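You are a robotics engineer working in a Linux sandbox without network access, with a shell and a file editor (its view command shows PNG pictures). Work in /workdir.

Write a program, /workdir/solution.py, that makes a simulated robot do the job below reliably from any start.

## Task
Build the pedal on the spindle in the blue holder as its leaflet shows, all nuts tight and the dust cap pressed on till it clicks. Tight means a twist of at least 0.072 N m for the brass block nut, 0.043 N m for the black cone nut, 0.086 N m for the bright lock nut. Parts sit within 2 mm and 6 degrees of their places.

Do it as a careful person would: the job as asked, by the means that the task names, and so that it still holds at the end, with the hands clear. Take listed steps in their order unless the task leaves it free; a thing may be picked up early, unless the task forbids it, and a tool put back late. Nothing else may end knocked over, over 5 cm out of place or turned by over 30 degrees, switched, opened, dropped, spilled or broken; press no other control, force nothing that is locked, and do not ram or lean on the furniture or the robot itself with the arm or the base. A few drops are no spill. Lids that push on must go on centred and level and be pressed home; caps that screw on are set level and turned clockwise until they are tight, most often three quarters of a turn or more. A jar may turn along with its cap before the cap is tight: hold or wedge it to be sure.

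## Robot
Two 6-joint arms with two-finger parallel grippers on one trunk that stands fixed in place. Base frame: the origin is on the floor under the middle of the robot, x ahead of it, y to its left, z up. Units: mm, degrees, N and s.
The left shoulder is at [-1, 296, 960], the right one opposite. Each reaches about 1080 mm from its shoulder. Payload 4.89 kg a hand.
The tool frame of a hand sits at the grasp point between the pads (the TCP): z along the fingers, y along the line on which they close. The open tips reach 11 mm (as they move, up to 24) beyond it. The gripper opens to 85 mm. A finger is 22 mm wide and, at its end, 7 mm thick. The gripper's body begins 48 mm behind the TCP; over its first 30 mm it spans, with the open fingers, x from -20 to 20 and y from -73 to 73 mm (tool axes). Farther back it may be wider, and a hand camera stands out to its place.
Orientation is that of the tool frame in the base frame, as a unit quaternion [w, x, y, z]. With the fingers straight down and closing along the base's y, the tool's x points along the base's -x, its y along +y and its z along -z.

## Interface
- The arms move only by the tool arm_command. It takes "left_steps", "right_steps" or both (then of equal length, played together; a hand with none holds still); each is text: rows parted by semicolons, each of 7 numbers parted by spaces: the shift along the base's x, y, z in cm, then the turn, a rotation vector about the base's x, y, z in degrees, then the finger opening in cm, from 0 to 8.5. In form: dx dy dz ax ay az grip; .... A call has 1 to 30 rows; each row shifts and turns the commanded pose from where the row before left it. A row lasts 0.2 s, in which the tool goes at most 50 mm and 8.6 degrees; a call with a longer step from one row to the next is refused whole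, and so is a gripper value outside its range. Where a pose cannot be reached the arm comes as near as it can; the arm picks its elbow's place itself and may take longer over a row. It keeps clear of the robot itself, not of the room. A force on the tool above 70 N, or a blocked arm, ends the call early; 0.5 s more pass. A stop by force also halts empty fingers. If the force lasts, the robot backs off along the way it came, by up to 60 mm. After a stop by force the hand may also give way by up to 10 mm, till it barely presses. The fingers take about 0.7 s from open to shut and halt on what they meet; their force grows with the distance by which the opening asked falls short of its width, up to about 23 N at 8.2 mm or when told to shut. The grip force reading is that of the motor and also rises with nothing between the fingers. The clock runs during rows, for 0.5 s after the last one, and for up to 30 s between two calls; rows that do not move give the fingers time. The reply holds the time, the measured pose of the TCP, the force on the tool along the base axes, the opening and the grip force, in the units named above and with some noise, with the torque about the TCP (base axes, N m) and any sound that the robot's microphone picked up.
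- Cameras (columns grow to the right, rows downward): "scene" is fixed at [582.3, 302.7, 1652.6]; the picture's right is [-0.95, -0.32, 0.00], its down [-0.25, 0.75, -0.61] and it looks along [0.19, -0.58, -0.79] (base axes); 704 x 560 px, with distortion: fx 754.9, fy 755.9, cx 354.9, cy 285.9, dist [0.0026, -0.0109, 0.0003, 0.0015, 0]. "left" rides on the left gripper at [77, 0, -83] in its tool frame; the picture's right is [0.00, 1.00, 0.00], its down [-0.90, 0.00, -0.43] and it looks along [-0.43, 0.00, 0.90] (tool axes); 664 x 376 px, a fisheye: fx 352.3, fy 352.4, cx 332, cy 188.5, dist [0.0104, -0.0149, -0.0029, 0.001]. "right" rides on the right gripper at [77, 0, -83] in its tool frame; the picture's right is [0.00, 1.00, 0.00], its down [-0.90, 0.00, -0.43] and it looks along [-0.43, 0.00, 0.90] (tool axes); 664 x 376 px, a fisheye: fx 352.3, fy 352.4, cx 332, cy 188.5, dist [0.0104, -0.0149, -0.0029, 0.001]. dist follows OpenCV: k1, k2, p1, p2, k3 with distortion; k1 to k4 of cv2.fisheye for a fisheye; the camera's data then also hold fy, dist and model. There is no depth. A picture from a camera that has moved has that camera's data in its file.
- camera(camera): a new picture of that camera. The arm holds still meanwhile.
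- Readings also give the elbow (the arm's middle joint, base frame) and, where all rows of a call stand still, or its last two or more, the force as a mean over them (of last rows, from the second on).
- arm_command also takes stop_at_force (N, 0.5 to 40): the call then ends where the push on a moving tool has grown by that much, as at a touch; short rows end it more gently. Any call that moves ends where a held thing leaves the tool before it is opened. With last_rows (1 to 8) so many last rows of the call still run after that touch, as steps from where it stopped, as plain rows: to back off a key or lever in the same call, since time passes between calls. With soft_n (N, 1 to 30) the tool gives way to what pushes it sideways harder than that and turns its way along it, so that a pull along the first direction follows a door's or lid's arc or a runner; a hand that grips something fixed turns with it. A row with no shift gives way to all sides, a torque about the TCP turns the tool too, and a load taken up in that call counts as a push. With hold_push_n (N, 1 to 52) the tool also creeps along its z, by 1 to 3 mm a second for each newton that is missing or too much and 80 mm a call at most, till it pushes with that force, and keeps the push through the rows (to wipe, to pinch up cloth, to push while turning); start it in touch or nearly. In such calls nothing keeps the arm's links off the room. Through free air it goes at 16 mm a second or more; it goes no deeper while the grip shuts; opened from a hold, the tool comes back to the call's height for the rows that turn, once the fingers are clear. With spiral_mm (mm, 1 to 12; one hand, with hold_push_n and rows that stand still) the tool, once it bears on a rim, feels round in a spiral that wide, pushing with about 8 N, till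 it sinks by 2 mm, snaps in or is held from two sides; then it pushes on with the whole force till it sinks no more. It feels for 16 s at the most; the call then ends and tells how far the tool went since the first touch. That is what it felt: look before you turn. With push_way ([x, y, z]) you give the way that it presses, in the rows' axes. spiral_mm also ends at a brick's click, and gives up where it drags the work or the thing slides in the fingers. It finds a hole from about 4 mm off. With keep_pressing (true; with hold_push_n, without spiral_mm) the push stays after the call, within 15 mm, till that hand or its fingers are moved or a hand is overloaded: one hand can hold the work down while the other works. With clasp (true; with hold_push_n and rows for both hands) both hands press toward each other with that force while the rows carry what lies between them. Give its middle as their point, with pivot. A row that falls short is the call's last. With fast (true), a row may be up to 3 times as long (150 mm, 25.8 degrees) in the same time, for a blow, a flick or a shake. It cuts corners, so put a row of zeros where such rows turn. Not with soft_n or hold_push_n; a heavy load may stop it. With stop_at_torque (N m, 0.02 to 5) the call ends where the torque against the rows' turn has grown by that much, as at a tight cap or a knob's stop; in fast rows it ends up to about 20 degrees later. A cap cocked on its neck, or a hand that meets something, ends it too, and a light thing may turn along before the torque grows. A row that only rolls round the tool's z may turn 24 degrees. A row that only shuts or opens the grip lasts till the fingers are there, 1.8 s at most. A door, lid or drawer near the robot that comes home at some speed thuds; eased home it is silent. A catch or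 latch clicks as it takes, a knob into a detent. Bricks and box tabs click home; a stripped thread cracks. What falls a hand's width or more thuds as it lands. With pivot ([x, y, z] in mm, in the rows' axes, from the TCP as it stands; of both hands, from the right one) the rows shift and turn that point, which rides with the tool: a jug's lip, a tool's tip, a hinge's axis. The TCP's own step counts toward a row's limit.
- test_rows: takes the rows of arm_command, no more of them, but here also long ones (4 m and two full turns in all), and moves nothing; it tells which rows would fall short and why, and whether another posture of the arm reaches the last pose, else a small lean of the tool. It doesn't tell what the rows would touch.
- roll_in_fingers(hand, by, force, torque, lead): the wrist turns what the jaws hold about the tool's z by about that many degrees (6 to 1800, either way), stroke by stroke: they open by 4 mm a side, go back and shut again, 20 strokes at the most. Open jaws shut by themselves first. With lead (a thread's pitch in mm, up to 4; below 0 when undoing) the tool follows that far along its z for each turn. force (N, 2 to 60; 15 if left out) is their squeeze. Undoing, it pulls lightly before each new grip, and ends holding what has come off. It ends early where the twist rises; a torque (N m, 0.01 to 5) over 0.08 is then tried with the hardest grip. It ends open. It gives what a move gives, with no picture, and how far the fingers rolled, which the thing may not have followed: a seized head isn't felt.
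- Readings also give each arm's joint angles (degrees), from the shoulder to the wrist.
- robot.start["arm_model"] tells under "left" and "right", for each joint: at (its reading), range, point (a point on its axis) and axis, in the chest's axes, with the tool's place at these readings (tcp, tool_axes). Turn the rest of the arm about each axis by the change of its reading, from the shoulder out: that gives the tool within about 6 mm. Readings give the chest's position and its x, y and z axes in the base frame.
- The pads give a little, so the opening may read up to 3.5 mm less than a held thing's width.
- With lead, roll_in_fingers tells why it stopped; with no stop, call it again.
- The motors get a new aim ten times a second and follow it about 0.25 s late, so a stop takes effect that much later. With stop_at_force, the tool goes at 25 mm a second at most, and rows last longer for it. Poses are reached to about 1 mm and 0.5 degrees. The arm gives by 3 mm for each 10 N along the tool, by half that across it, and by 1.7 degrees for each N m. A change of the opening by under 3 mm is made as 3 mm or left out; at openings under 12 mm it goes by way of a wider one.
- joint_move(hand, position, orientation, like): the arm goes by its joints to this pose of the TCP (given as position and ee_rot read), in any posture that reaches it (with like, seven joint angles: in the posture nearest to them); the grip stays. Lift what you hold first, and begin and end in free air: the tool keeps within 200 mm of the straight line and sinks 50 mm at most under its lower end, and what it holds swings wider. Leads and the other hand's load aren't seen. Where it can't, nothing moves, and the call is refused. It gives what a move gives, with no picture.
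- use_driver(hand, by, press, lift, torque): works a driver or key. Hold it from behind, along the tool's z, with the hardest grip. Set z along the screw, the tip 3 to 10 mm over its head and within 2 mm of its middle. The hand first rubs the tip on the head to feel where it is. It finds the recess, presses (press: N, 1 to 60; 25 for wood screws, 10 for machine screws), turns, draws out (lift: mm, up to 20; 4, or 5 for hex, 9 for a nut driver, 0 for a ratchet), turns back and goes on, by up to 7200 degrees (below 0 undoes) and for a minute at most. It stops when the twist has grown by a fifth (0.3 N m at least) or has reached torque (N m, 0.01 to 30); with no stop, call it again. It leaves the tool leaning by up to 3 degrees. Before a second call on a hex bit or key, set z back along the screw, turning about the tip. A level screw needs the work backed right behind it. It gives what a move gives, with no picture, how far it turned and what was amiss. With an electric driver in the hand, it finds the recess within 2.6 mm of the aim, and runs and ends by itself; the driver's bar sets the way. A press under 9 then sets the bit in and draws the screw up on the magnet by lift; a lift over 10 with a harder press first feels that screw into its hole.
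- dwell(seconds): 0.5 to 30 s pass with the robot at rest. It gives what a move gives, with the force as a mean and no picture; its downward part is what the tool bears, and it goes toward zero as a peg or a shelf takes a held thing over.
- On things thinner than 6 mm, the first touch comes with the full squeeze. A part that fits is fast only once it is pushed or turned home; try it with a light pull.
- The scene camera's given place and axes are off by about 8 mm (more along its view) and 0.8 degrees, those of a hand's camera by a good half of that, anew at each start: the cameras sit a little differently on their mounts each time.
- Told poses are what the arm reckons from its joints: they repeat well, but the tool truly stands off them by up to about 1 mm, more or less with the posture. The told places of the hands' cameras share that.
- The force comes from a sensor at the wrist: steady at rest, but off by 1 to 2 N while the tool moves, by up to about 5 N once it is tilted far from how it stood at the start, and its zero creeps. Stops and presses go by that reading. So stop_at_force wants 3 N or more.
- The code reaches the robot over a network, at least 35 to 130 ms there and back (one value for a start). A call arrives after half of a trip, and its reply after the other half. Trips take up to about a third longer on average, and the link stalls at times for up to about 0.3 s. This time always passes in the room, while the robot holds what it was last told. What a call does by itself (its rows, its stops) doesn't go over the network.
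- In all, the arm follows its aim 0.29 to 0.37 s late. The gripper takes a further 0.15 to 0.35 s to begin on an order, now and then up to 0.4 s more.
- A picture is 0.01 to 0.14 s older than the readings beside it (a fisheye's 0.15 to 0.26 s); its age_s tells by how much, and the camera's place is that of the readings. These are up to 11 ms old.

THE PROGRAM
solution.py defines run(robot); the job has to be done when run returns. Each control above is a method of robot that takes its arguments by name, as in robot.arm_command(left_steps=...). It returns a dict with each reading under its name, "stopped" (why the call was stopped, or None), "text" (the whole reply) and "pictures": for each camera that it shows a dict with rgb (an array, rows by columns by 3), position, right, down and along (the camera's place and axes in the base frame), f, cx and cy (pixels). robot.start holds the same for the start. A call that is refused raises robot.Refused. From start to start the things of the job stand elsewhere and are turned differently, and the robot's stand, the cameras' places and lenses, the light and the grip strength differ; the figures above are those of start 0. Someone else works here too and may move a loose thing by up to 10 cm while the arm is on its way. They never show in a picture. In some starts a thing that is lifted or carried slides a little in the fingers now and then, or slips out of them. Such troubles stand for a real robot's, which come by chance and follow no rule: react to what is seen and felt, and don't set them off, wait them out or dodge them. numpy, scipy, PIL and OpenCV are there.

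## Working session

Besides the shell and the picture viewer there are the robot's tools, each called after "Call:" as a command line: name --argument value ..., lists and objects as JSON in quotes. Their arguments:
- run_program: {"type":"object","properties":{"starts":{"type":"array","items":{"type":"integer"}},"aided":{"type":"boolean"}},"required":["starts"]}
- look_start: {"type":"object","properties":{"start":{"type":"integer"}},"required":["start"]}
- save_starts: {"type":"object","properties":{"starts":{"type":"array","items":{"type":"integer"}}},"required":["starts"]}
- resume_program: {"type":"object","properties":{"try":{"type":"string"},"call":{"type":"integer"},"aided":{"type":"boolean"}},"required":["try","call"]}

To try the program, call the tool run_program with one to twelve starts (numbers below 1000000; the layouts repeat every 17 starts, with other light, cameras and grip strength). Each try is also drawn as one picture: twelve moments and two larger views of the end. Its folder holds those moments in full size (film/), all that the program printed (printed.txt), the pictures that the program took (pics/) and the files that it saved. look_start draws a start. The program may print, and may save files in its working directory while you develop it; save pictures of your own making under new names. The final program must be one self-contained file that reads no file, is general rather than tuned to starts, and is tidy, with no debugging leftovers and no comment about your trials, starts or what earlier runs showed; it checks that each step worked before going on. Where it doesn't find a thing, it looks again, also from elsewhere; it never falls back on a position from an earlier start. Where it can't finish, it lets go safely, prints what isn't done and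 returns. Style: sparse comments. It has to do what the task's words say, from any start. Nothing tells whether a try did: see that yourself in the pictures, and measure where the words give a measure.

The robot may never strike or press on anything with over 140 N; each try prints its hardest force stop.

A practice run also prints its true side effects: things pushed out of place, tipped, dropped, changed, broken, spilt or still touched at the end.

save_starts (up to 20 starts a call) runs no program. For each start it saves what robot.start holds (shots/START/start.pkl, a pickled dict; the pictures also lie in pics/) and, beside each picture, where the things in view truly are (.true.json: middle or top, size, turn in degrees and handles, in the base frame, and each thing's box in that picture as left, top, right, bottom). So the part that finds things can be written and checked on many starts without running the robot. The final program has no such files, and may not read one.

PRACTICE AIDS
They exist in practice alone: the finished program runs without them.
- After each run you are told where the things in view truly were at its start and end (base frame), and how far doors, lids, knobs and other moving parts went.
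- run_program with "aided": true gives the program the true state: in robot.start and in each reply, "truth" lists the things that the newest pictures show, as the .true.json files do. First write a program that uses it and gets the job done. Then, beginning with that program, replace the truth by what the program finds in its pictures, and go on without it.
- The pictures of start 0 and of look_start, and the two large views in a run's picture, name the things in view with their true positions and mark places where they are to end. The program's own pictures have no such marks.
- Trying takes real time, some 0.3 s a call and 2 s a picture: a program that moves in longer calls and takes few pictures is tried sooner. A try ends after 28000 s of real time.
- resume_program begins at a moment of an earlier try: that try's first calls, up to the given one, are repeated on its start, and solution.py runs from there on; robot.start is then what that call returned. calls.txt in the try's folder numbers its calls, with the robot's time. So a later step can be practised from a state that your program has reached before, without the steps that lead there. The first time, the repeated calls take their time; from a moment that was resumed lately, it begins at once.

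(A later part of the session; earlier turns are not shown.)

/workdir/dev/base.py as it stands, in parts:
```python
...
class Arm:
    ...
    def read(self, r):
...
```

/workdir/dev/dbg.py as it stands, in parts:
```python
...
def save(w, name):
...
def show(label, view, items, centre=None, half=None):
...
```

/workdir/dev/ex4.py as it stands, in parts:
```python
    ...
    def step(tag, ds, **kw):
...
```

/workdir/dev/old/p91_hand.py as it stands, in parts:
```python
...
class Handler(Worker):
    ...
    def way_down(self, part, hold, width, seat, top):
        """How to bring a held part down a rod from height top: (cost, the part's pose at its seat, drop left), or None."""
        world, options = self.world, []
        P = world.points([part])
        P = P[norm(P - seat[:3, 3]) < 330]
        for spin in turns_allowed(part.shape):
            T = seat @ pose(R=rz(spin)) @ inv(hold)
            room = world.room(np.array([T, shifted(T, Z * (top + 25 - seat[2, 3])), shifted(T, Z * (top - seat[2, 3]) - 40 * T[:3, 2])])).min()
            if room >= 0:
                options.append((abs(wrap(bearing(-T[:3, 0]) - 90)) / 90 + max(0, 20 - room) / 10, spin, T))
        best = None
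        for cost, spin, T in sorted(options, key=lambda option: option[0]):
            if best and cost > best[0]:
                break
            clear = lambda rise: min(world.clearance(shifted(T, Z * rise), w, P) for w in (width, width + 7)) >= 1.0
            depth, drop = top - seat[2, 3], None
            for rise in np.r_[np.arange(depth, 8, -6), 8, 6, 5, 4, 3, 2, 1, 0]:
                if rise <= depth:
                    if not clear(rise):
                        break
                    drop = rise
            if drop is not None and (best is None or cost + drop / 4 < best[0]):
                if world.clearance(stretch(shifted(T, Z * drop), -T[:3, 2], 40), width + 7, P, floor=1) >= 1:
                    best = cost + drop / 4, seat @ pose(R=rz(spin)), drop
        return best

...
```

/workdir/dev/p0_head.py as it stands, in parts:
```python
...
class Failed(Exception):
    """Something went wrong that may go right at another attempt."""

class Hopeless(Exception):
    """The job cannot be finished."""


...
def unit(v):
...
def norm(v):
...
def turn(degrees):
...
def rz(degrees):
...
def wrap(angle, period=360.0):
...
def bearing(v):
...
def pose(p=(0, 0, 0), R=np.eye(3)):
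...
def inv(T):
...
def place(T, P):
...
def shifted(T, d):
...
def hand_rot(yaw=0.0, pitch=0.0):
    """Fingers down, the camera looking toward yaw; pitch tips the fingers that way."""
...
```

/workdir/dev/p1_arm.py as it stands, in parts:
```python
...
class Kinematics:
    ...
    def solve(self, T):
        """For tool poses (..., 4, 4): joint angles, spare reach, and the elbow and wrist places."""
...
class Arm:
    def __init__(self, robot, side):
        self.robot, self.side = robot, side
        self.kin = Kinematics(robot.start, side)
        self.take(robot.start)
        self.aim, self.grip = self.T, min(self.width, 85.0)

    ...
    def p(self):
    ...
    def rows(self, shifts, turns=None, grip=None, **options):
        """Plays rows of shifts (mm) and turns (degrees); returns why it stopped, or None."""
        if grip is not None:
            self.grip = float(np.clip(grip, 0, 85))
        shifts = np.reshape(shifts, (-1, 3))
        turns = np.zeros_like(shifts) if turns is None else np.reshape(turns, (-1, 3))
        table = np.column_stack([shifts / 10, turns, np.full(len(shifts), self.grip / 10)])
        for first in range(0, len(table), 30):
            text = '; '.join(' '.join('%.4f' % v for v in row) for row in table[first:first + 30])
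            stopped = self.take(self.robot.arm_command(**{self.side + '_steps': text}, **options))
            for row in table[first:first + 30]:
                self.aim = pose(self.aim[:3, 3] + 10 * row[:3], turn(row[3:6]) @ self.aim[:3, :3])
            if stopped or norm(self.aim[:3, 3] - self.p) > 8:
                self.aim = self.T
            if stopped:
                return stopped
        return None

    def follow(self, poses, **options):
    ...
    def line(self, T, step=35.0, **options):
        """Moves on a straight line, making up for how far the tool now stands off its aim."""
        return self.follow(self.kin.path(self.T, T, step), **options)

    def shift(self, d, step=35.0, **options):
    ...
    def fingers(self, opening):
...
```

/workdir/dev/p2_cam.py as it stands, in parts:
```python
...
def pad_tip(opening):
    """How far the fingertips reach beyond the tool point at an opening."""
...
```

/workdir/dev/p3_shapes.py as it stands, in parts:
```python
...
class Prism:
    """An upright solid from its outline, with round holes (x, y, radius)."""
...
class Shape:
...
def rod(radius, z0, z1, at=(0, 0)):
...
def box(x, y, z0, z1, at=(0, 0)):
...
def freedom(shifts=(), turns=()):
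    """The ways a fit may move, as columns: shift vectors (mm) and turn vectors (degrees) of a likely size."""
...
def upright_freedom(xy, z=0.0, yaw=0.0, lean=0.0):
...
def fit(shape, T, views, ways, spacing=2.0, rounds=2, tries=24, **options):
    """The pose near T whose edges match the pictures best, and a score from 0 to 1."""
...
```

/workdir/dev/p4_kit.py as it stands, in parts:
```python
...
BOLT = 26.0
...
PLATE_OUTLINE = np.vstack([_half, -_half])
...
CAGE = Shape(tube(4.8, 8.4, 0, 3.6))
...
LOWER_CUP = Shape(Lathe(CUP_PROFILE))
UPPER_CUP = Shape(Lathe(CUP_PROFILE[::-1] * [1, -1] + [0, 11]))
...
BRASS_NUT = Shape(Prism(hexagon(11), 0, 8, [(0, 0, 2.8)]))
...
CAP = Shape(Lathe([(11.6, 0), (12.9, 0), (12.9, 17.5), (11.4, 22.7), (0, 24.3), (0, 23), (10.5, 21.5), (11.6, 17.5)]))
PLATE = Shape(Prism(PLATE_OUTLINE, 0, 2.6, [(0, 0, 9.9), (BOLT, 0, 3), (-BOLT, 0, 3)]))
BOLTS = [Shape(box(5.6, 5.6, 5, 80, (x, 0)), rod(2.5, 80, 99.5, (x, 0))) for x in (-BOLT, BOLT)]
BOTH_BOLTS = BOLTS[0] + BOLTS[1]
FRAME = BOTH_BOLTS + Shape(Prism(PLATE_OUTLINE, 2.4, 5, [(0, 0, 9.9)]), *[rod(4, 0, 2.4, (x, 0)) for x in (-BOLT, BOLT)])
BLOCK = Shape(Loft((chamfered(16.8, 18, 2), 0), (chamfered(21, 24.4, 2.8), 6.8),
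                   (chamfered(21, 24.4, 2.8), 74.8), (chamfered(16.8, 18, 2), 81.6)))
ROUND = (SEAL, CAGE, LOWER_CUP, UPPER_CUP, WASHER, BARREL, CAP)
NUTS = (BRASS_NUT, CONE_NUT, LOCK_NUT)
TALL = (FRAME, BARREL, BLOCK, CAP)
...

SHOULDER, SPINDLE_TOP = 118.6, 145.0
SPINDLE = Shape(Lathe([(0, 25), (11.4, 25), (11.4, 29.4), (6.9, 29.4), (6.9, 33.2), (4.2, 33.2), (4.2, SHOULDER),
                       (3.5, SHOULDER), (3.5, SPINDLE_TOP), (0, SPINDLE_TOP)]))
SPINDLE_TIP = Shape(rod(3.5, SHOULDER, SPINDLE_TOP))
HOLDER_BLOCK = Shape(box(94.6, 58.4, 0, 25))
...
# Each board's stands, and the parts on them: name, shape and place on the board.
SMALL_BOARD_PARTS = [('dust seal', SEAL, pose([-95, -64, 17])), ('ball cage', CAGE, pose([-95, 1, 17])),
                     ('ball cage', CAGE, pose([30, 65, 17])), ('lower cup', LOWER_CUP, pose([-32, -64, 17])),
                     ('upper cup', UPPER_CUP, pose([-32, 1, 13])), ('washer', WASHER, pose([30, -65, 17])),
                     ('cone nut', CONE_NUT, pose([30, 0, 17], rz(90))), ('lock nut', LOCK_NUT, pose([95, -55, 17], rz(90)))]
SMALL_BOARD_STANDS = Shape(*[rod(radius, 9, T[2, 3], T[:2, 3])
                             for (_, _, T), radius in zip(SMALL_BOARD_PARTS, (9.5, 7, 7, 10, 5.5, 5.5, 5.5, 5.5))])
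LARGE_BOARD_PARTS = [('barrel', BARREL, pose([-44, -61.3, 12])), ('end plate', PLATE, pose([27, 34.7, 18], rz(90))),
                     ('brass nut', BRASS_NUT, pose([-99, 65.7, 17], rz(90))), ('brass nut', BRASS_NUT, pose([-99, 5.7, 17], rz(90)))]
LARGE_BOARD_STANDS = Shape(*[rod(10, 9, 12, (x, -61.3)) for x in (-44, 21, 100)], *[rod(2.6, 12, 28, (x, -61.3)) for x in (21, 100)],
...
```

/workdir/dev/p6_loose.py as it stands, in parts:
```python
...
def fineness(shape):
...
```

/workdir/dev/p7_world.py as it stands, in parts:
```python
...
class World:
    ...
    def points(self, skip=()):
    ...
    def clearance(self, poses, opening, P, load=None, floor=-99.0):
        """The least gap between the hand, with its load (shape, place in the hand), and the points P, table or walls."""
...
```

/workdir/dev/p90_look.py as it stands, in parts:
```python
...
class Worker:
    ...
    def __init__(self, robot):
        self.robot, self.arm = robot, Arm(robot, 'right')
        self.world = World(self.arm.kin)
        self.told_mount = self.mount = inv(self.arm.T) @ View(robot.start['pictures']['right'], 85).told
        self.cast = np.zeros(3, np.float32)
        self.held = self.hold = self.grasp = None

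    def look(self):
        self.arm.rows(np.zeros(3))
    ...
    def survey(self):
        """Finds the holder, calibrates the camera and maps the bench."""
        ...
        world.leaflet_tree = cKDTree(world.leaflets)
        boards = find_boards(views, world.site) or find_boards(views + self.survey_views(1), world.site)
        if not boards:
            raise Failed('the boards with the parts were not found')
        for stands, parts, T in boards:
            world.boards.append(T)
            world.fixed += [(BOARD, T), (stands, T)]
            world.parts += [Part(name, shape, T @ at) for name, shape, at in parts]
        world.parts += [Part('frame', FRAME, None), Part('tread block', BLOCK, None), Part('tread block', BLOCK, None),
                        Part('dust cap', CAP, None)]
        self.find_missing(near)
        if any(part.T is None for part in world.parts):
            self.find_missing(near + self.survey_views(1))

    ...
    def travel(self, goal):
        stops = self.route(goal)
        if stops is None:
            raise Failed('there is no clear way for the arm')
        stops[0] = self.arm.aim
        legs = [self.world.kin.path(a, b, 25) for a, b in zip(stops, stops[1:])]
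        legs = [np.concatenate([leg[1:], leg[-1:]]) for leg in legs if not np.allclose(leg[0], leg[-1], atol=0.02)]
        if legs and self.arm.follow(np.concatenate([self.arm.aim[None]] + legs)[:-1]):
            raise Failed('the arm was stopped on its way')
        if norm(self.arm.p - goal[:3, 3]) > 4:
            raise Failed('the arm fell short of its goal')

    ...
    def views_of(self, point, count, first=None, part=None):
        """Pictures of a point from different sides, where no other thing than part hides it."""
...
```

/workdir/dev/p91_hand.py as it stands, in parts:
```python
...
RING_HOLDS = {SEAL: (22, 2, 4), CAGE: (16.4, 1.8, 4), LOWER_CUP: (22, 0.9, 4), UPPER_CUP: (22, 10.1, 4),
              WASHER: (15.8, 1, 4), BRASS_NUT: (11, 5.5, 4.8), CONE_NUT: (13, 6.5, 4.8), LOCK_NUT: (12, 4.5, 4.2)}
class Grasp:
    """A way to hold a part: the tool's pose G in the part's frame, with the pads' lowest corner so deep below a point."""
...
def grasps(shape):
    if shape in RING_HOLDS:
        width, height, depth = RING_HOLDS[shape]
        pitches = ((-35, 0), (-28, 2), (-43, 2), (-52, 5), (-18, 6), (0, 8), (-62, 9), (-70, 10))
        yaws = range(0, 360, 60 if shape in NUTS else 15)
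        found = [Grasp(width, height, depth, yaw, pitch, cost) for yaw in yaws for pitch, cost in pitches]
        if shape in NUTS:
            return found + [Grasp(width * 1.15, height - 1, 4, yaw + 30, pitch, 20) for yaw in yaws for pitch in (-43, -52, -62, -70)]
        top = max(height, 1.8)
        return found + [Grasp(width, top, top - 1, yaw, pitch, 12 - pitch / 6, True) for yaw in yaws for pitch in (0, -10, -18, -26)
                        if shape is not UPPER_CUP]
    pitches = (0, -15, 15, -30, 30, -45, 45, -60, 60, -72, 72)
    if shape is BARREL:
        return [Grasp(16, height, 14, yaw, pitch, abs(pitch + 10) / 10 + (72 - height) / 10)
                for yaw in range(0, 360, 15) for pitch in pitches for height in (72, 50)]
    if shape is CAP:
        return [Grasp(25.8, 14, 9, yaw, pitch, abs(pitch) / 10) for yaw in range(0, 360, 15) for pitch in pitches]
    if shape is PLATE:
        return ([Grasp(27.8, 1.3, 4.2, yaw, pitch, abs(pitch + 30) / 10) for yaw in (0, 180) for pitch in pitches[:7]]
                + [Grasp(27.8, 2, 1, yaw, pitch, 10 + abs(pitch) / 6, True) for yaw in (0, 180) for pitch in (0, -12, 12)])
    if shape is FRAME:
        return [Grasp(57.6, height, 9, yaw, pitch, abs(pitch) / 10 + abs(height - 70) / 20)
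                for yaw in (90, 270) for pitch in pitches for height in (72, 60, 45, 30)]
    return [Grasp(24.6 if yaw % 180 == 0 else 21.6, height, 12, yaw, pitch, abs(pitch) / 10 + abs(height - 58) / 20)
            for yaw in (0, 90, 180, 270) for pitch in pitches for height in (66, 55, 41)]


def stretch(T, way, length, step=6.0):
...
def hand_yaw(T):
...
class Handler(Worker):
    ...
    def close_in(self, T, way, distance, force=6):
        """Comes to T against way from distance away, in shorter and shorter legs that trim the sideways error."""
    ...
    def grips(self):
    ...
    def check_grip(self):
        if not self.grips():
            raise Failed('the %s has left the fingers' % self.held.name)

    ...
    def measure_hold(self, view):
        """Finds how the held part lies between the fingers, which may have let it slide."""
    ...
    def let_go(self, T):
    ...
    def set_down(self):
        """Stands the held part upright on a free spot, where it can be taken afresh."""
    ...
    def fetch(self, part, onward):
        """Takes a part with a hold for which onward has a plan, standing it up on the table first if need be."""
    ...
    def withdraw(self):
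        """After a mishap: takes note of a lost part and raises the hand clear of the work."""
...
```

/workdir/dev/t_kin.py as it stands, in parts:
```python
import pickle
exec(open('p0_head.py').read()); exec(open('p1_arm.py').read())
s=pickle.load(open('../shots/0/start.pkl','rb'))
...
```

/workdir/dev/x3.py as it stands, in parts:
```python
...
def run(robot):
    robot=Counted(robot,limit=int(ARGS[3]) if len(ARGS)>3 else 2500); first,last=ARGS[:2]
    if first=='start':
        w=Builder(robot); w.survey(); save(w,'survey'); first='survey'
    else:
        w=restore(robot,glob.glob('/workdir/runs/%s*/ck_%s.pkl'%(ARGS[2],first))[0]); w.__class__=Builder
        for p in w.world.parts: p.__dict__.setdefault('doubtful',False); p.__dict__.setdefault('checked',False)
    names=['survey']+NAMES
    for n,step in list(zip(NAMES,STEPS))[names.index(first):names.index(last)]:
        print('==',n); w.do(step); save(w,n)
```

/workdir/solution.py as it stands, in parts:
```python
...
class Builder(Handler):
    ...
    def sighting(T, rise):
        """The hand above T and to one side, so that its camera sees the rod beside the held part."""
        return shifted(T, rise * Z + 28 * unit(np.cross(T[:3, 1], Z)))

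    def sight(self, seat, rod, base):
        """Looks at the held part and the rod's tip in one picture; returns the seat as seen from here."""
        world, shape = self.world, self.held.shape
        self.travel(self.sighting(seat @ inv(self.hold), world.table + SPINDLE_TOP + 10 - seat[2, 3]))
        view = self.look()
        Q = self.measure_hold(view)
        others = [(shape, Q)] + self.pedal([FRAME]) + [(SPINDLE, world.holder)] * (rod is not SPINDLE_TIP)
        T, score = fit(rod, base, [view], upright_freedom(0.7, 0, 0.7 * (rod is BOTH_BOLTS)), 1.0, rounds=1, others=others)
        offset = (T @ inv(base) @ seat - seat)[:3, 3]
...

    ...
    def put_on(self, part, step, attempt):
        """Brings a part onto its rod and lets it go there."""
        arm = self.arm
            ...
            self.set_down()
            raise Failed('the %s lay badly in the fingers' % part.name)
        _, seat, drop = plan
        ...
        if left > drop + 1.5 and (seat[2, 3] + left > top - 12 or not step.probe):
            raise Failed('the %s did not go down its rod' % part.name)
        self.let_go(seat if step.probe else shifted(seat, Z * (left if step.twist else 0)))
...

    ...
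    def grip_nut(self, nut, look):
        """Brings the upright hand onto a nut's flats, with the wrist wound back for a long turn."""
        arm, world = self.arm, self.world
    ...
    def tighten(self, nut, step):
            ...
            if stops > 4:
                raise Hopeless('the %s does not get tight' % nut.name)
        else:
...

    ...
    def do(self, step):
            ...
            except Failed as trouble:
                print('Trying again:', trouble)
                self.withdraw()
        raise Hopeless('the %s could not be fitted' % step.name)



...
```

View /workdir/pics/m.png

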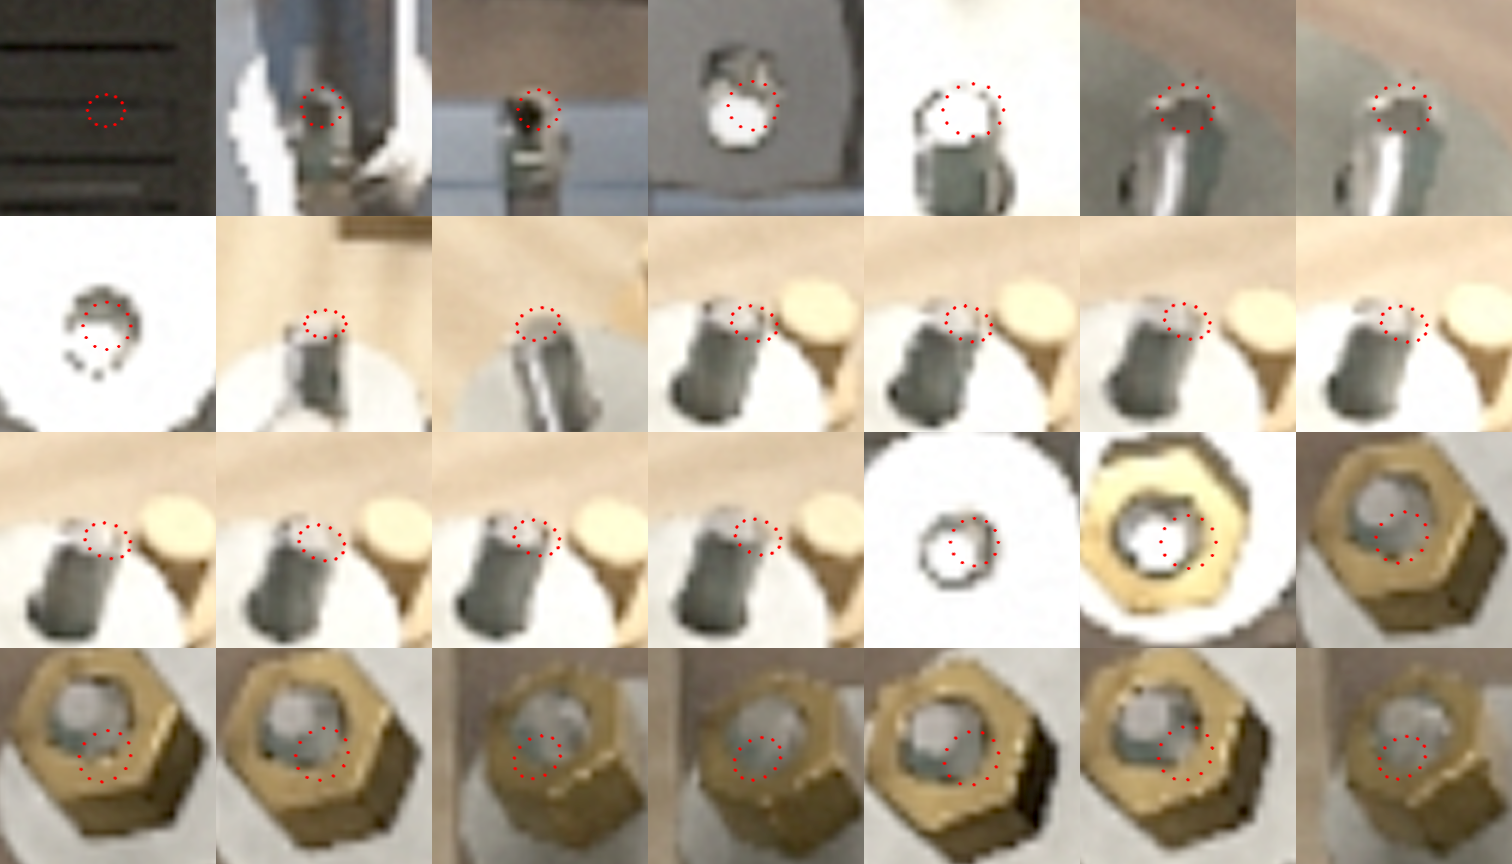

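```bash
cd /workdir/dev && mkdir -p old/v2 && cp p*_*.py old/v2/ && python - <<'E'
import re
def sub(f,a,b,n=1):
    s=open(f).read(); assert a in s,(f,a); open(f,'w').write(s.replace(a,b) if n==0 else s.replace(a,b,n))
sub('p1_arm.py',"        self.aim, self.grip = self.T, min(self.width, 85.0)","        self.grip = min(self.width, 85.0)")
sub('p1_arm.py',"""            for row in table[first:first + 30]:
                self.aim = pose(self.aim[:3, 3] + 10 * row[:3], turn(row[3:6]) @ self.aim[:3, :3])
            if stopped or norm(self.aim[:3, 3] - self.p) > 8:
                self.aim = self.T
""","")
sub('p1_arm.py','''        """Moves on a straight line, making up for how far the tool now stands off its aim."""\n''','')
sub('p90_look.py',"""        stops[0] = self.arm.aim
""","")
sub('p90_look.py',"""np.concatenate([self.arm.aim[None]] + legs)[:-1]):
            raise Failed('the arm was stopped on its way')
        if norm(self.arm.p - goal[:3, 3]) > 4:""","""np.concatenate([self.arm.T[None]] + legs)[:-1]):
            raise Failed('the arm was stopped on its way')
        if norm(self.arm.p - goal[:3, 3]) > 5:""")
sub('p4_kit.py',"SHOULDER, SPINDLE_TOP = 118.6, 145.0","SHOULDER, SPINDLE_TOP = 118.6, 146.0")
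sub('p4_kit.py',"(3.5, SHOULDER), (3.5, SPINDLE_TOP), (0, SPINDLE_TOP)]))\nSPINDLE_TIP = Shape(rod(3.5, SHOULDER, SPINDLE_TOP))","(3.5, SHOULDER), (3.5, SPINDLE_TOP - 1), (2.6, SPINDLE_TOP), (0, SPINDLE_TOP)]))\nSPINDLE_TIP = Shape(rod(2.6, SPINDLE_TOP - 0.1, SPINDLE_TOP))")
sub('p4_kit.py',"""BOLTS = [Shape(box(5.6, 5.6, 5, 80, (x, 0)), rod(2.5, 80, 99.5, (x, 0))) for x in (-BOLT, BOLT)]
BOTH_BOLTS = BOLTS[0] + BOLTS[1]
FRAME = BOTH_BOLTS + Shape(Prism(PLATE_OUTLINE, 2.4, 5, [(0, 0, 9.9)]), *[rod(4, 0, 2.4, (x, 0)) for x in (-BOLT, BOLT)])
""","""FRAME = Shape(Prism(PLATE_OUTLINE, 2.4, 5, [(0, 0, 9.9)]),
              *[solid for x in (-BOLT, BOLT)
                for solid in (rod(4, 0, 2.4, (x, 0)), box(5.6, 5.6, 5, 80, (x, 0)), rod(2.5, 80, 99.5, (x, 0)))])
BOLT_TIPS = {side: Shape(rod(1.65, 99.4, 99.5, (side * BOLT, 0))) for side in (-1, 1)}
BOLT_TIPS[0] = BOLT_TIPS[-1] + BOLT_TIPS[1]
""")
sub('p91_hand.py',"""        if shape in NUTS:
            return found + [""","""        if shape in NUTS:
            found += [Grasp(width, height - 1.5, depth + 1.2, yaw, pitch, cost - 0.5) for yaw in yaws for pitch, cost in pitches]
            return found + [""")
E
cat > p92_job.py <<'E'
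# ---------------------------------------------------------------- building

class Step:
    """A part's place: its height over the holder's underside, or on a bolt (0 for both) over the frame's."""

    def __init__(self, name, height, bolt=None, probe=None, twist=None):
        self.name, self.height, self.bolt, self.twist = name, height, bolt, twist
        self.probe = probe  # finger opening and height at which the fingertips meet the seated ring


STEPS = [Step('dust seal', 29.4, probe=(15.5, 33.4)), Step('ball cage', 33.2, probe=(12.2, 36.8)),
         Step('lower cup', 33.3, probe=(15.5, 39.4)), Step('frame', 33.6), Step('barrel', 39.6),
         Step('tread block', 5, bolt=1), Step('tread block', 5, bolt=-1), Step('end plate', 86.9, bolt=0),
         Step('brass nut', 89.6, bolt=1, twist=0.072), Step('brass nut', 89.6, bolt=-1, twist=0.072),
         Step('upper cup', 114.8, probe=(15.5, 125.8)), Step('ball cage', 121.4, probe=(12.2, 125.8)),
         Step('cone nut', 126.2, twist=0.043), Step('washer', 135.2, probe=(12.2, 137.3)),
         Step('lock nut', 137.1, twist=0.086), Step('dust cap', 126)]
PITCH, THREAD = 1.0, 6.0
SEARCH = [0.8 * ring * (rz(360 * k / count) @ X) for ring, count in ((1, 6), (2, 10), (3, 14)) for k in range(count)]


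class Builder(Handler):
    def part(self, name, fitted=False):
        return next(p for p in self.world.parts if p.name == name and p.fitted == fitted)

    def pedal(self, skip=()):
        return [(p.shape, p.T) for p in self.world.parts if p.fitted and p not in skip] + [(SPINDLE, self.world.holder)]

    def target(self, step):
        """Where a step's part comes to rest on its rod, and the rod's tip: its shape, pose and height."""
        if step.bolt is None:
            base, tip = self.world.holder, SPINDLE_TIP
        else:
            base, tip = self.part('frame', True).T, BOLT_TIPS[step.bolt]
        seat = base @ pose([BOLT * (step.bolt or 0), 0, step.height + THREAD * bool(step.twist)])
        return seat, tip, base, base[2, 3] + tip.bounds[1, 2]

    def way_down(self, part, hold, width, seat, top):
        """How to bring a held part down a rod from height top: (cost, the part's pose at its seat, drop left), or None."""
        world, options = self.world, []
        P = world.points([part])
        P = P[norm(P - seat[:3, 3]) < 330]
        above = world.table + SPINDLE_TOP + 10 - seat[2, 3]
        for spin in range(0, 360, 15) if part.shape in ROUND + NUTS else (0, 180):
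            T = seat @ pose(R=rz(spin)) @ inv(hold)
            room = world.room(np.array([T, shifted(T, Z * (above + 10)), self.sighting(T, above), shifted(T, -40 * T[:3, 2])])).min()
            if room >= 0:
                options.append((abs(wrap(hand_yaw(T) - 90)) / 90 + max(0, 20 - room) / 10, spin, T))
        most = 0 if part.shape in NUTS + (CAP,) else min(13, max(top - seat[2, 3] - 3, 0))
        best = None
        for cost, spin, T in sorted(options, key=lambda option: option[0]):
            if best and cost > best[0]:
                break
            drop = np.inf
            for rise in np.r_[np.arange(above, 13, -6), 13, 11, 9:-1:-1]:
                if min(world.clearance(shifted(T, Z * rise), w, P) for w in (width, width + 7)) < 1:
                    break
                drop = rise
            if drop <= most and (best is None or cost + drop / 4 < best[0]):
                if world.clearance(stretch(shifted(T, Z * drop), -T[:3, 2], 40), width + 7, P, floor=1) >= 1:
                    best = cost + drop / 4, seat @ pose(R=rz(spin)), drop
        return best

    @staticmethod
    def sighting(T, rise):
        """The hand above T and to one side, so that its camera sees the rod beside the held part."""
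        return shifted(T, rise * Z + 28 * unit(np.cross(T[:3, 1], Z)))

    def sight(self, seat, tip, base):
        """Looks at the held part and the rod's tip in one picture; returns the seat as seen from here."""
        world, shape = self.world, self.held.shape
        self.travel(self.sighting(seat @ inv(self.hold), world.table + SPINDLE_TOP + 10 - seat[2, 3]))
        view = self.look()
        Q = self.measure_hold(view)
        ways = upright_freedom(0.9, 0, 1.0 * (shape is PLATE))
        T, score = fit(tip, base, [view], ways, 0.5, rounds=1, others=[(shape, Q)] + self.pedal())
        seen_seat = T @ inv(base) @ seat
        print('  rod', (seen_seat - seat)[:2, 3], round(score, 2))  #dbg
        show('hand', view, [(shape, Q), (tip, T)], place(Q, shape.middle * .6) - 10 * np.cross(view.tool[:3, 1], Z), 110 if shape in TALL or shape is PLATE else 75)  #dbg
        return seen_seat if score > 0.55 and norm((seen_seat - seat)[:3, 3]) < 2.6 else seat

    def lower(self, seat, top, drop, taps):
        """Brings the held part down its rod, tapping round where it catches; returns how far above its seat it ends."""
        arm, world, shape = self.arm, self.world, self.held.shape
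        end = seat[2, 3] + drop
        catches = [top, end + 3] + [world.table + SHOULDER] * (shape in (CAGE, LOWER_CUP, UPPER_CUP)) + [top - 19.5] * (shape is BLOCK)
        at = lambda z, d=0, yaw=0: shifted(seat, Z * (z - seat[2, 3]) + d) @ pose(R=rz(yaw)) @ inv(self.hold)
        height = lambda: (arm.T @ self.hold)[2, 3]

        def descend(to, d=0, yaw=0):
            heights = [height()]
            while heights[-1] > to:
                slow = any(-3.5 < heights[-1] - z < 6 for z in catches)
                heights.append(max(heights[-1] - (1.2 if slow else 4), to))
            stopped = arm.follow(np.array([arm.T] + [at(z, d, yaw) for z in heights[1:] or heights]), stop_at_force=3.5)
            self.check_grip()
            return not stopped

        arm.line(at(world.table + SPINDLE_TOP + 10))
        if top - end < 6:
            # A nut goes on only a little way, so the rod's tip is first felt with its rim.
            aside = 2.5 * arm.T[:3, 1]
            if not (descend(top + 5, aside) and descend(top - 2, aside)) and height() > top - 1.5:
                print('  rim', round(height() - top, 1))  #dbg
                self.hold = inv(arm.T) @ shifted(arm.T @ self.hold, Z * (top - height()))
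            arm.line(at(top + 4, aside))
            arm.line(at(top + 3))
        for to in (top + 7, top + 2.5, end - 2):
            if to < height() and not descend(to):
                break
        for _ in range(4):
            print('  lower', (height() - world.table).round(1), 'end', round(end - world.table, 1), (arm.p - at(height())[:3, 3])[:2], arm.force)  #dbg
            stuck = height()
            if stuck < end + 1.4:
                break
            on_tip = stuck > top - 3
            for number, d in enumerate([0 * X] + SEARCH[:taps if on_tip else 16]):
                yaw = (0, 2.5, -2.5)[number % 3] * (shape is BLOCK and not on_tip)
                arm.line(at(stuck + 2.8, d, yaw))
                if shape in NUTS and arm.force[2] < self.slack - 4:
                    return 0.0
                descend(max(stuck - 3.5, end - 2), d, yaw)
                if height() < max(stuck - 2.4, end + 1.3):
                    print('   found', number, d[:2], round(height() - stuck, 1))  #dbg
                    seat = shifted(seat, d) @ pose(R=rz(yaw))
                    break
                stuck = max(stuck, height())
            else:
                break
            if height() > end + 1.3:
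                descend(end - 2)
        return height() - seat[2, 3]

    def put_on(self, part, step, attempt):
        """Brings a part onto its rod and lets it go there."""
        arm = self.arm
        seat, tip, base, top = self.target(step)
        onward = lambda hold, width: self.way_down(part, hold, width, seat, top)
        if self.held and attempt % 3 == 2:
            self.set_down()
        if not self.held:
            self.fetch(part, onward)
        plan = onward(self.hold, self.grasp.width)
        if plan is None:
            self.set_down()
            raise Failed('the %s lay badly in the fingers' % part.name)
        _, seat, drop = plan
        seat = self.sight(seat, tip, base)
        self.slack = arm.force[2]
        try:
            left = self.lower(seat, top, drop, 30 if attempt else 16)
        except Slipped:
            left = 0.0
        show('down', self.look(), [(part.shape, arm.T @ self.hold)])  #dbg
        if left > drop + 1.5 and (seat[2, 3] + left > top - 12 or not step.probe):
            raise Failed('the %s did not go down its rod' % part.name)
        if part.shape is CAP and self.grips():
            self.clicked = self.press((8, 16))
        self.let_go(pose([*(arm.T @ self.hold)[:2, 3], seat[2, 3]], seat[:3, :3]) if step.twist else seat)
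        part.fitted = True
        if not step.probe:
            arm.shift(-40 * arm.T[:3, 2], step=12)

    def press_home(self, part, opening, top):
        """Feels with the fingertips astride the spindle how high a ring lies, and rubs it in if it hangs; False if it isn't there."""
        arm = self.arm
        seated = pose(self.world.holder[:3, 3]) @ Grasp(opening, top, 0, hand_yaw(arm.T), self.grasp.pitch, 0).G
        arm.shift(Z * (part.shape.size[2] + 7), step=6)
        arm.line(shifted(seated, Z * max(arm.p[2] - seated[2, 3], 7)), step=6)
        arm.fingers(opening)
        arm.line(shifted(seated, Z * min(arm.p[2] - seated[2, 3], 12)), step=3, stop_at_force=3)
        for radius in (0.9, 1.3, 1.6, 1.3, None):
            arm.line(shifted(seated, -4 * Z), step=1.2, stop_at_force=3)
            high = arm.p[2] - seated[2, 3]
            print('  probe', part.name, round(high, 1), arm.force)  #dbg
            if high < 1.7 or radius is None:
                break
            ring = [shifted(seated, Z * (high - 0.8) + radius * (rz(a) @ X)) for a in range(0, 720, 45)]
            arm.follow(np.array([arm.T] + ring + [shifted(seated, Z * (high + 2.5))]))
        arm.shift(6 * Z, step=6)
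        arm.fingers(self.grasp.width + 7)
        arm.shift(-40 * arm.T[:3, 2], step=12)
        if high >= 1.7:
            print('The %s lies %.1f mm high' % (part.name, high))
        return high > -1.6

    def seen_in_place(self, part):
        """Looks at the pedal from two sides, and from two more if in doubt, for whether a part is in its place."""
        ways = upright_freedom(0.8, 1.2, 2 * (part.shape not in ROUND))
        for first in (30, -120):
            views = self.views_of(part.middle + 20 * Z * (part.shape in TALL), 2, first)
            T, score = fit(part.shape, part.T, views, ways, fineness(part.shape), others=self.pedal([part]))
            print('  seat', part.name, T[:3, 3] - part.T[:3, 3], wrap(bearing(T[:, 0]) - bearing(part.T[:, 0])).round(1), round(score, 2))  #dbg
            for view in views: show('seat', view, [(part.shape, T)])  #dbg
            if score > 0.3 and norm((T - part.T)[:3, 3]) < 3:
                if part.shape is FRAME:
                    part.T = pose([*self.world.holder[:2, 3], part.T[2, 3]], T[:3, :3])
                return True
        return False

    def grip_nut(self, nut, look):
        """Brings the upright hand onto a nut's flats, with the wrist wound back for a long turn."""
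        arm, world = self.arm, self.world
        flats, P = RING_HOLDS[nut.shape][0], world.points([nut])
        P = P[norm(P - nut.middle) < 120]
        level = max(nut.shape.size[2] - 5, 1.5) + pad_tip(flats)
        hand = lambda yaw, rise=0: pose(nut.T[:3, 3] + Z * (level + rise), hand_rot(yaw))
        clear = lambda poses: world.clearance(np.array(poses), flats + 7, P, floor=1.2) >= 1.2
        first = arm.kin.solve(hand(0))[0][0] + 168
        yaws = first - (first - bearing(nut.T[:, 0])) % 60 - np.array([0, 60, 120])
        yaw = next((yaw for yaw in yaws if clear([hand(yaw)])), yaws[0])
        rise = next((r for r in (0, 9, 18, 27) if (r > 10 or not look) and clear([hand(a, r) for a in range(0, 180, 15)])), 36)
        if norm((arm.p - nut.middle)[:2]) > 4 or arm.T[2, 2] > -0.999:
            arm.fingers(flats + 7)
            self.travel(hand(yaw, rise))
        else:
            if rise:
                arm.shift(Z * (hand(0, rise)[2, 3] - arm.p[2]), step=12)
            arm.spin(yaw - arm.joints[0] + arm.joints[-1])
        if look:
            view = self.look()
            ways = freedom([0.8 * view.tool[:3, 1], 0.8 * view.tool[:3, 0] if nut.shape is BRASS_NUT else Z], [4 * Z])
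            T, score = max((fit(nut.shape, nut.T @ pose(R=rz(a)), [view], ways, 1.0, others=self.pedal([nut])) for a in (0, 20, -20)),
                           key=lambda found: found[1])
            print('   nut', (T - nut.T)[:3, 3], wrap(bearing(T[:, 0]) - bearing(nut.T[:, 0]), 60).round(1), round(score, 2))  #dbg
            show('nut', view, [(nut.shape, T)])  #dbg
            if score > 0.35 and norm((T - nut.T)[:3, 3]) < 4:
                nut.T = T
                yaw += wrap(bearing(T[:, 0]) - yaw, 60)
                yaw -= 60 * (yaw > first + 2)
        if rise:
            arm.line(hand(yaw, 7), step=5, stop_at_force=5)
        arm.line(hand(yaw), step=1.8, stop_at_force=4)
        if arm.p[2] > hand(yaw)[2, 3] + 2.5:
            raise Failed('the fingers met something beside the ' + nut.name)
        arm.fingers(flats - 9)
        return flats - 1.5 < arm.width < flats * 1.16 + 1.5

    def tighten(self, nut, step):
        """Runs a nut down in long turns until it stops, and twists it there until it is tight; False if it isn't there."""
        arm, flats = self.arm, RING_HOLDS[nut.shape][0]
        floor = self.target(step)[0][2, 3] - THREAD
        stopped, twists = False, []
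        for stroke in range(30):
            if not self.grip_nut(nut, stopped or stroke % 3 == 0 or stroke == 1):
                arm.fingers(flats + 7)
                arm.shift(36 * Z, step=12)
                return False
            before, high = arm.joints[-1], nut.T[2, 3] - floor
            z0 = arm.p[2]  #dbg
            if stopped:
                twists.append(self.wrench(step.twist))
            tight = bool(twists) and (twists[-1] > step.twist + 0.012 or sum(t > step.twist / 2 + 0.02 for t in twists) > 3)
            if tight:
                break
            if not stopped or twists[-1] < step.twist / 2 + 0.02:
                stopped = arm.spin(arm.joints[-1] - 166, 22 if stroke and high > 1.5 else 11, hold_push_n=3, stop_at_torque=0.065)
            turned = arm.joints[-1] - before
            nut.T = pose(nut.T[:3, 3] - Z * np.clip(PITCH * turned / 360, 0, max(high, 0)), rz(-turned) @ nut.T[:3, :3])
            print('  stroke', stroke, 'z', round(nut.T[2, 3] - self.world.table, 1), 'dz', round(arm.p[2] - z0, 1), round(turned), bool(stopped), arm.width, arm.force, arm.moment[2])  #dbg
            stopped = stopped or high < 0.3
            arm.fingers(flats + 7)
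        arm.fingers(flats + 7)
        arm.shift(36 * Z, step=12)
        if not tight:
            raise Hopeless('the %s does not get tight' % nut.name)
        nut.T[2, 3] = floor
        return True

    def twist(self, readings):
        """The mean of several readings of the twist about the upright, which are noisy."""
        found = [self.arm.moment[2]]
        while len(found) < readings:
            self.arm.rows(np.zeros(3))
            found.append(self.arm.moment[2])
        return np.mean(found)

    def wrench(self, needed):
        """Turns the gripped nut on in small steps, to well above the twist needed if the fingers can; returns the twist held."""
        arm = self.arm
        grip = arm.grip
        arm.fingers(grip + 14)
        zero = self.twist(8)
        arm.fingers(grip)
        twists, narrowest = [], arm.width
        for _ in range(10):
            arm.spin(-2.5)
            twists.append(self.twist(3) - zero)
            narrowest = min(narrowest, arm.width)
            if np.mean(twists[-2:]) > needed + 0.035 or arm.width > narrowest + 0.9 or len(twists) > 5 and np.mean(twists[-3:]) < 0.02:
                break
        held = self.twist(6) - zero
        print('  twist', np.round(twists, 3), round(held, 3), round(zero, 3), arm.width)  #dbg
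        return max([held] + [np.mean(twists[k:k + 3]) for k in range(len(twists) - 2)])

    def press(self, forces):
        """Presses straight down, harder and harder, until there is a click; tells whether there was."""
        for force in forces:
            self.arm.rows(np.zeros((8, 3)), hold_push_n=force, push_way=[0, 0, -1])
            print('  press', force, self.arm.p, self.arm.force, self.arm.width)  #dbg
            if 'click' in self.arm.text:
                return True
        return False

    def press_cap(self, cap):
        arm = self.arm
        arm.fingers(0)
        T = pose(cap.T[:3, 3] + Z * (CAP.size[2] + pad_tip(0)), hand_rot(90))
        self.travel(shifted(T, 20 * Z))
        self.close_in(shifted(T, -8 * Z), Z, 28, 3)
        print('  touch', arm.p - T[:3, 3])  #dbg
        self.clicked |= self.press((5, 10, 20, 30, 40, 52))
        arm.shift(10 * Z, step=3)
        self.close_in(shifted(T, -8 * Z), Z, 10, 3)
        print('  touch', arm.p - T[:3, 3])  #dbg
        cap.T = shifted(cap.T, Z * (arm.p[2] - T[2, 3]))
        arm.shift(40 * Z, step=10)
        return True

    def secure(self, part, step):
        """Makes a part fast where that is asked for; tells whether it is in its place."""
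        if step.probe:
            return self.press_home(part, *step.probe)
        if step.twist:
            return self.tighten(part, step)
        return (part.shape is not CAP or self.press_cap(part)) and self.seen_in_place(part)

    def do(self, step):
        part = self.part(step.name)
        for attempt in range(12):
            try:
                if not part.fitted:
                    self.put_on(part, step, attempt)
                if self.secure(part, step):
                    return
                part.fitted, part.T = False, None
                raise Failed('the %s is not in its place' % part.name)
            except Failed as trouble:
                print('Trying again:', trouble)
                self.withdraw()
        raise Hopeless('the %s could not be fitted' % step.name)

    def retire(self):
        """Puts down what is still held and takes the hand clear of the work."""
        if self.world.table is None:
            return
        self.withdraw()
        for _ in range(3):
            try:
                if self.held:
                    self.set_down()
                self.travel(self.world.site @ pose([-200, 0, 250], hand_rot(0)))
                return
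            except Failed:
                self.withdraw()


def run(robot):
    builder, left = Builder(robot), list(STEPS)
    try:
        builder.survey()
        while left:
            builder.do(left[0])
            left.pop(0)
        print('The pedal is built.')
    except (Failed, Hopeless, robot.Refused) as trouble:
        print('Stopped: %s. Not done: %s.' % (trouble, ', '.join(step.name for step in left)))
    builder.retire()
E
python - <<'E'
def sub(f,a,b,n=1):
    s=open(f).read(); assert a in s,(f,a); open(f,'w').write(s.replace(a,b) if n==0 else s.replace(a,b,n))
sub('p0_head.py','class Hopeless','class Slipped(Failed):\n    """The held part has left the fingers."""\n\n\nclass Hopeless')
sub('p91_hand.py',"raise Failed('the %s has left the fingers'","raise Slipped('the %s has left the fingers'")
sub('p90_look.py',"        self.held = self.hold = self.grasp = None\n","        self.held = self.hold = self.grasp = None\n        self.slack, self.clicked = 0.0, False\n")
sub('x3.py',"w.__class__=Builder\n","w.__class__=Builder; w.clicked=False\n")
sub('x3.py',"w.do(step); save(w,n)","w.do(step); save(w,n)\n    if last=='cap': w.retire()")
E
python mk.py x3.py washer cap 023_start0 500
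```

```text
(no output)
```

Call:
resume_program --try "023_start0" --call 1041

```text
start 0: the program ran to its end; ended at 1964 s after 225 calls; force stops 0; side effects: none; picture: runs/025_start0/film.png
truly, at the start (base frame, mm): dust seal middle [774.0, -515.0, 759.0], turned -77.0 degrees; ball cage middle [760.0, -451.0, 759.0], turned -77.0 degrees; ball cage middle [867.0, -360.0, 759.0], turned -77.0 degrees; pedal cup middle [836.0, -500.0, 762.0], turned -77.0 degrees; pedal cup middle [821.0, -437.0, 758.0], turned -77.0 degrees; pedal cage frame middle [932.0, -219.0, 790.0], turned -145.0 degrees; chrome barrel middle [769.0, -149.0, 792.0], turned -94.0 degrees; tread block middle [992.0, -8.0, 781.0], turned -93.0 degrees; tread block middle [989.0, -118.0, 762.0], turned -5.0 degrees; outer end plate middle [846.0, -57.0, 759.0], turned -94.0 degrees; spindle washer middle [896.0, -486.0, 758.0], turned -77.0 degrees; brass block nut middle [724.0, -18.0, 761.0], turned -94.0 degrees; brass block nut middle [719.0, -78.0, 761.0], turned -94.0 degrees; black cone nut middle [881.0, -423.0, 761.0], turned -77.0 degrees; bright lock nut middle [957.0, -462.0, 760.0], turned -77.0 degrees; black dust cap middle [717.0, -261.0, 752.0], turned -77.0 degrees
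truly, at the end (base frame, mm): pedal cage frame middle [826.0, -265.0, 824.0], turned 91.0 degrees; chrome barrel middle [825.0, -264.0, 820.0], turned -87.0 degrees; tread block middle [825.0, -239.0, 820.0], turned 91.0 degrees; tread block middle [827.0, -290.0, 820.0], turned -89.0 degrees; outer end plate middle [826.0, -265.0, 862.0], turned 91.0 degrees; brass block nut middle [826.0, -291.0, 868.0], turned -105.0 degrees; brass block nut middle [825.0, -239.0, 868.0], turned -98.0 degrees; black cone nut middle [825.0, -265.0, 871.0], turned -90.0 degrees; black dust cap middle [825.0, -265.0, 877.0], turned -77.0 degrees; block board middle [819.0, -90.0, 754.0], turned -94.0 degrees; bearing board middle [852.0, -430.0, 750.0], turned -77.0 degrees
== lock
  choose lock nut (-0.4, (12, 3.0, 5.4, -35), 103, 22, array([0., 0., 1.]))
  pre lock nut [0.05 0.39 0.  ] 0.82
  width 12.1 12 [ 0.48  1.01 -0.7 ] [-0.48 -0.26 -0.36]
  inhand [-0.37  0.75 -0.  ] [0. 0.] 0.57 [-0.65  0.57  5.13] [-3.1  0. ] 0.61
  rod [ 0.16 -0.22] 0.84
  rim -0.1
  lower 143.6 end 143.1 [-0.33 -0.38] [ 0.  -0.1 -1. ]
   nut [0.29 0.5  0.4 ] -1.3 0.74
  stroke 0 z 142.6 dz -1.2 313 False 12.1 [-0.5  1.   2.6] -0.06
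   nut [-0.11 -0.11 -0.5 ] 0.6 0.7
  stroke 1 z 141.3 dz -1.2 301 False 12.1 [-0.4  0.3  3. ] -0.06
  stroke 2 z 140.5 dz -1.1 299 False 12.1 [0.7 0.9 2.7] -0.07
   nut [0.09 0.1  0.35] -0.4 0.68
  stroke 3 z 140.0 dz -0.9 300 False 12.1 [-0.1  0.5  2.6] -0.05
  stroke 4 z 139.2 dz -0.9 300 False 12.1 [-0.1  0.6  2.8] -0.06
  stroke 5 z 138.3 dz -0.9 300 False 12.1 [0.4 0.  2.2] -0.04
   nut [-0.18 -0.18 -0.15] -0.8 0.59
  stroke 6 z 137.3 dz -0.9 298 True 12.1 [ 0.4  0.2 -0.4] -0.1
   nut [0.13 0.14 0.11] 1.3 0.63
  twist [0.07 0.08 0.08 0.07 0.08 0.1  0.08 0.06 0.08 0.07] 0.041 -0.078 12.8
  stroke 7 z 137.4 dz -0.1 25 True 12.8 [-0.04  0.45 -0.64] -0.03
   nut [-0.02 -0.01  0.22] 7.3 0.7
  twist [0.05 0.09 0.1  0.09 0.1  0.1  0.12 0.11 0.09 0.09] 0.057 -0.074 12.8
CK lock call 1221 1887.2
== cap
  choose dust cap (0.0, (25.8, 14, 9, 0), 90, 35.8, array([0., 0., 1.]))
  pre dust cap [-0.12 -0.26  0.  ] 0.69
  width 25.7 25.8 [-0.29 -0.16  0.25] [-0.01  0.43 -0.38]
  inhand [-0.21  0.67 -0.  ] [ 0.1 -0. ] 0.57 [-0.41  0.67  0.25] [ 0. -0.] 0.58
  rod [-0.1   0.25] 0.73
  lower 125.7 end 126.0 [ 0.12 -0.27] [-0.4  0.3  0.2]
  press 8 [ 825.5 -264.4  894. ] [-1.92 -0.15  7.53] 25.7
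  press 16 [ 825.6 -264.4  893.8] [-3.4  -0.9  14.78] 25.7
  touch [-0.52  0.35  1.14]
  press 5 [ 824.  -263.6  914.4] [-0.68  0.01  4.67] 0.0
  press 10 [ 824.1 -263.6  914.2] [-1.66 -0.17  9.18] 0.0
  !! 1251 ['heard: snap']
  press 20 [ 823.7 -263.5  912.7] [-3.82 -0.64 18.2 ] 0.0
  press 30 [ 823.6 -263.5  912.6] [-4.68 -0.79 28.54] 0.0
  press 40 [ 823.6 -263.5  912.5] [-6.95 -1.14 38.98] 0.0
  press 52 [ 823.5 -263.5  912.5] [-9.74 -1.57 50.33] 0.0
  touch [-0.32  0.05 -0.56]
  seat dust cap [ 0.45 -0.12 -0.67] 0.0 0.63
CK cap call 1264 1960.0
```

```bash
cd /workdir && python - <<'E'
import re
L=[l for l in open('runs/025_start0/log.txt') if 1110<=int(l.split()[0])<=1221]
out=[]
for l in L:
    n=l.split()[0]; row=re.search(r"rows ([^']*)",l).group(1).split(';')[0].split(); w=l.split(' w ')[1].split()[0]; M=re.search(r"M \[(.*?)\]",l).group(1).split(', ')
    out.append('%s%s%s:%s'%(n if int(n)%10==0 else '', '*' if float(row[5]) else '', '('+w+')' if not out or w!=last else '',M[2])); last=w
print(' '.join(out))
E
grep -n "" runs/025_start0/calls.txt | sed -n '1112,1128p' | cut -c1-120
```

```text
1110(19.6):-0.06 *:-0.05 *(19.2):-0.06 (12.1):-0.06 *:-0.1 (19.6):-0.07 :-0.07 *:-0.07 :-0.06 *:-0.06 *:-0.08 (12.1):-0.08 (17.7):-0.08 :-0.08 :-0.08 :-0.08 :-0.08 :-0.07 1130:-0.08 :-0.07 (12.1):-0.08 *:0.02 :-0.02 :-0.03 *:0.04 :-0.01 :-0.01 *:0.05 1140:-0.02 :-0.02 *:0.04 :-0.02 :-0.04 *(12.4):0.04 :-0.02 :-0.02 *:0.05 :0.01 1150:0.01 *:0.05 :-0.02 :-0.03 *(12.8):0.03 :-0.03 :-0.05 *:0.05 :-0.01 :-0.03 1160*:0.05 :-0.02 :-0.04 :-0.04 :-0.03 :-0.04 :-0.04 :-0.03 (18.9):-0.08 :-0.08 1170*:-0.06 :-0.07 *:-0.05 *:-0.07 (12.1):-0.07 (17.7):-0.07 :-0.07 :-0.08 :-0.08 1180:-0.07 :-0.07 :-0.08 :-0.07 (12.1):-0.06 *:0.02 :-0.03 :-0.05 *(12.4):0.06 :0.0 1190:-0.01 *:0.08 :0.0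 :-0.01 *:0.06 :0.0 :-0.02 *:0.08 :0.01 :-0.01 1200*:0.08 :0.01 :-0.01 *:0.11 :0.01 :0.01 *:0.09 :0.01 :0.02 *(12.8):0.07 1210:-0.01 :-0.02 *:0.07 :-0.01 :-0.02 :-0.02 :-0.02 :-0.01 :-0.01 :-0.02 1220(18.9):-0.08 :-0.08
1112:1112 1768.5 s arm_command
1113:1113 1770.0 s arm_command
1114:1114 1771.4 s arm_command
1115:1115 1778.0 s arm_command
1116:1116 1779.3 s arm_command
1117:1117 1780.5 s arm_command
1118:1118 1783.8 s arm_command
1119:1119 1784.8 s arm_command
1120:1120 1784.9 s camera
1121:1121 1786.3 s arm_command
1122:1122 1788.1 s arm_command
1123:1123 1789.4 s arm_command
1124:1124 1790.8 s arm_command
1125:1125 1791.7 s arm_command
1126:1126 1792.6 s arm_command
1127:1127 1793.6 s arm_command
1128:1128 1794.5 s arm_command
```

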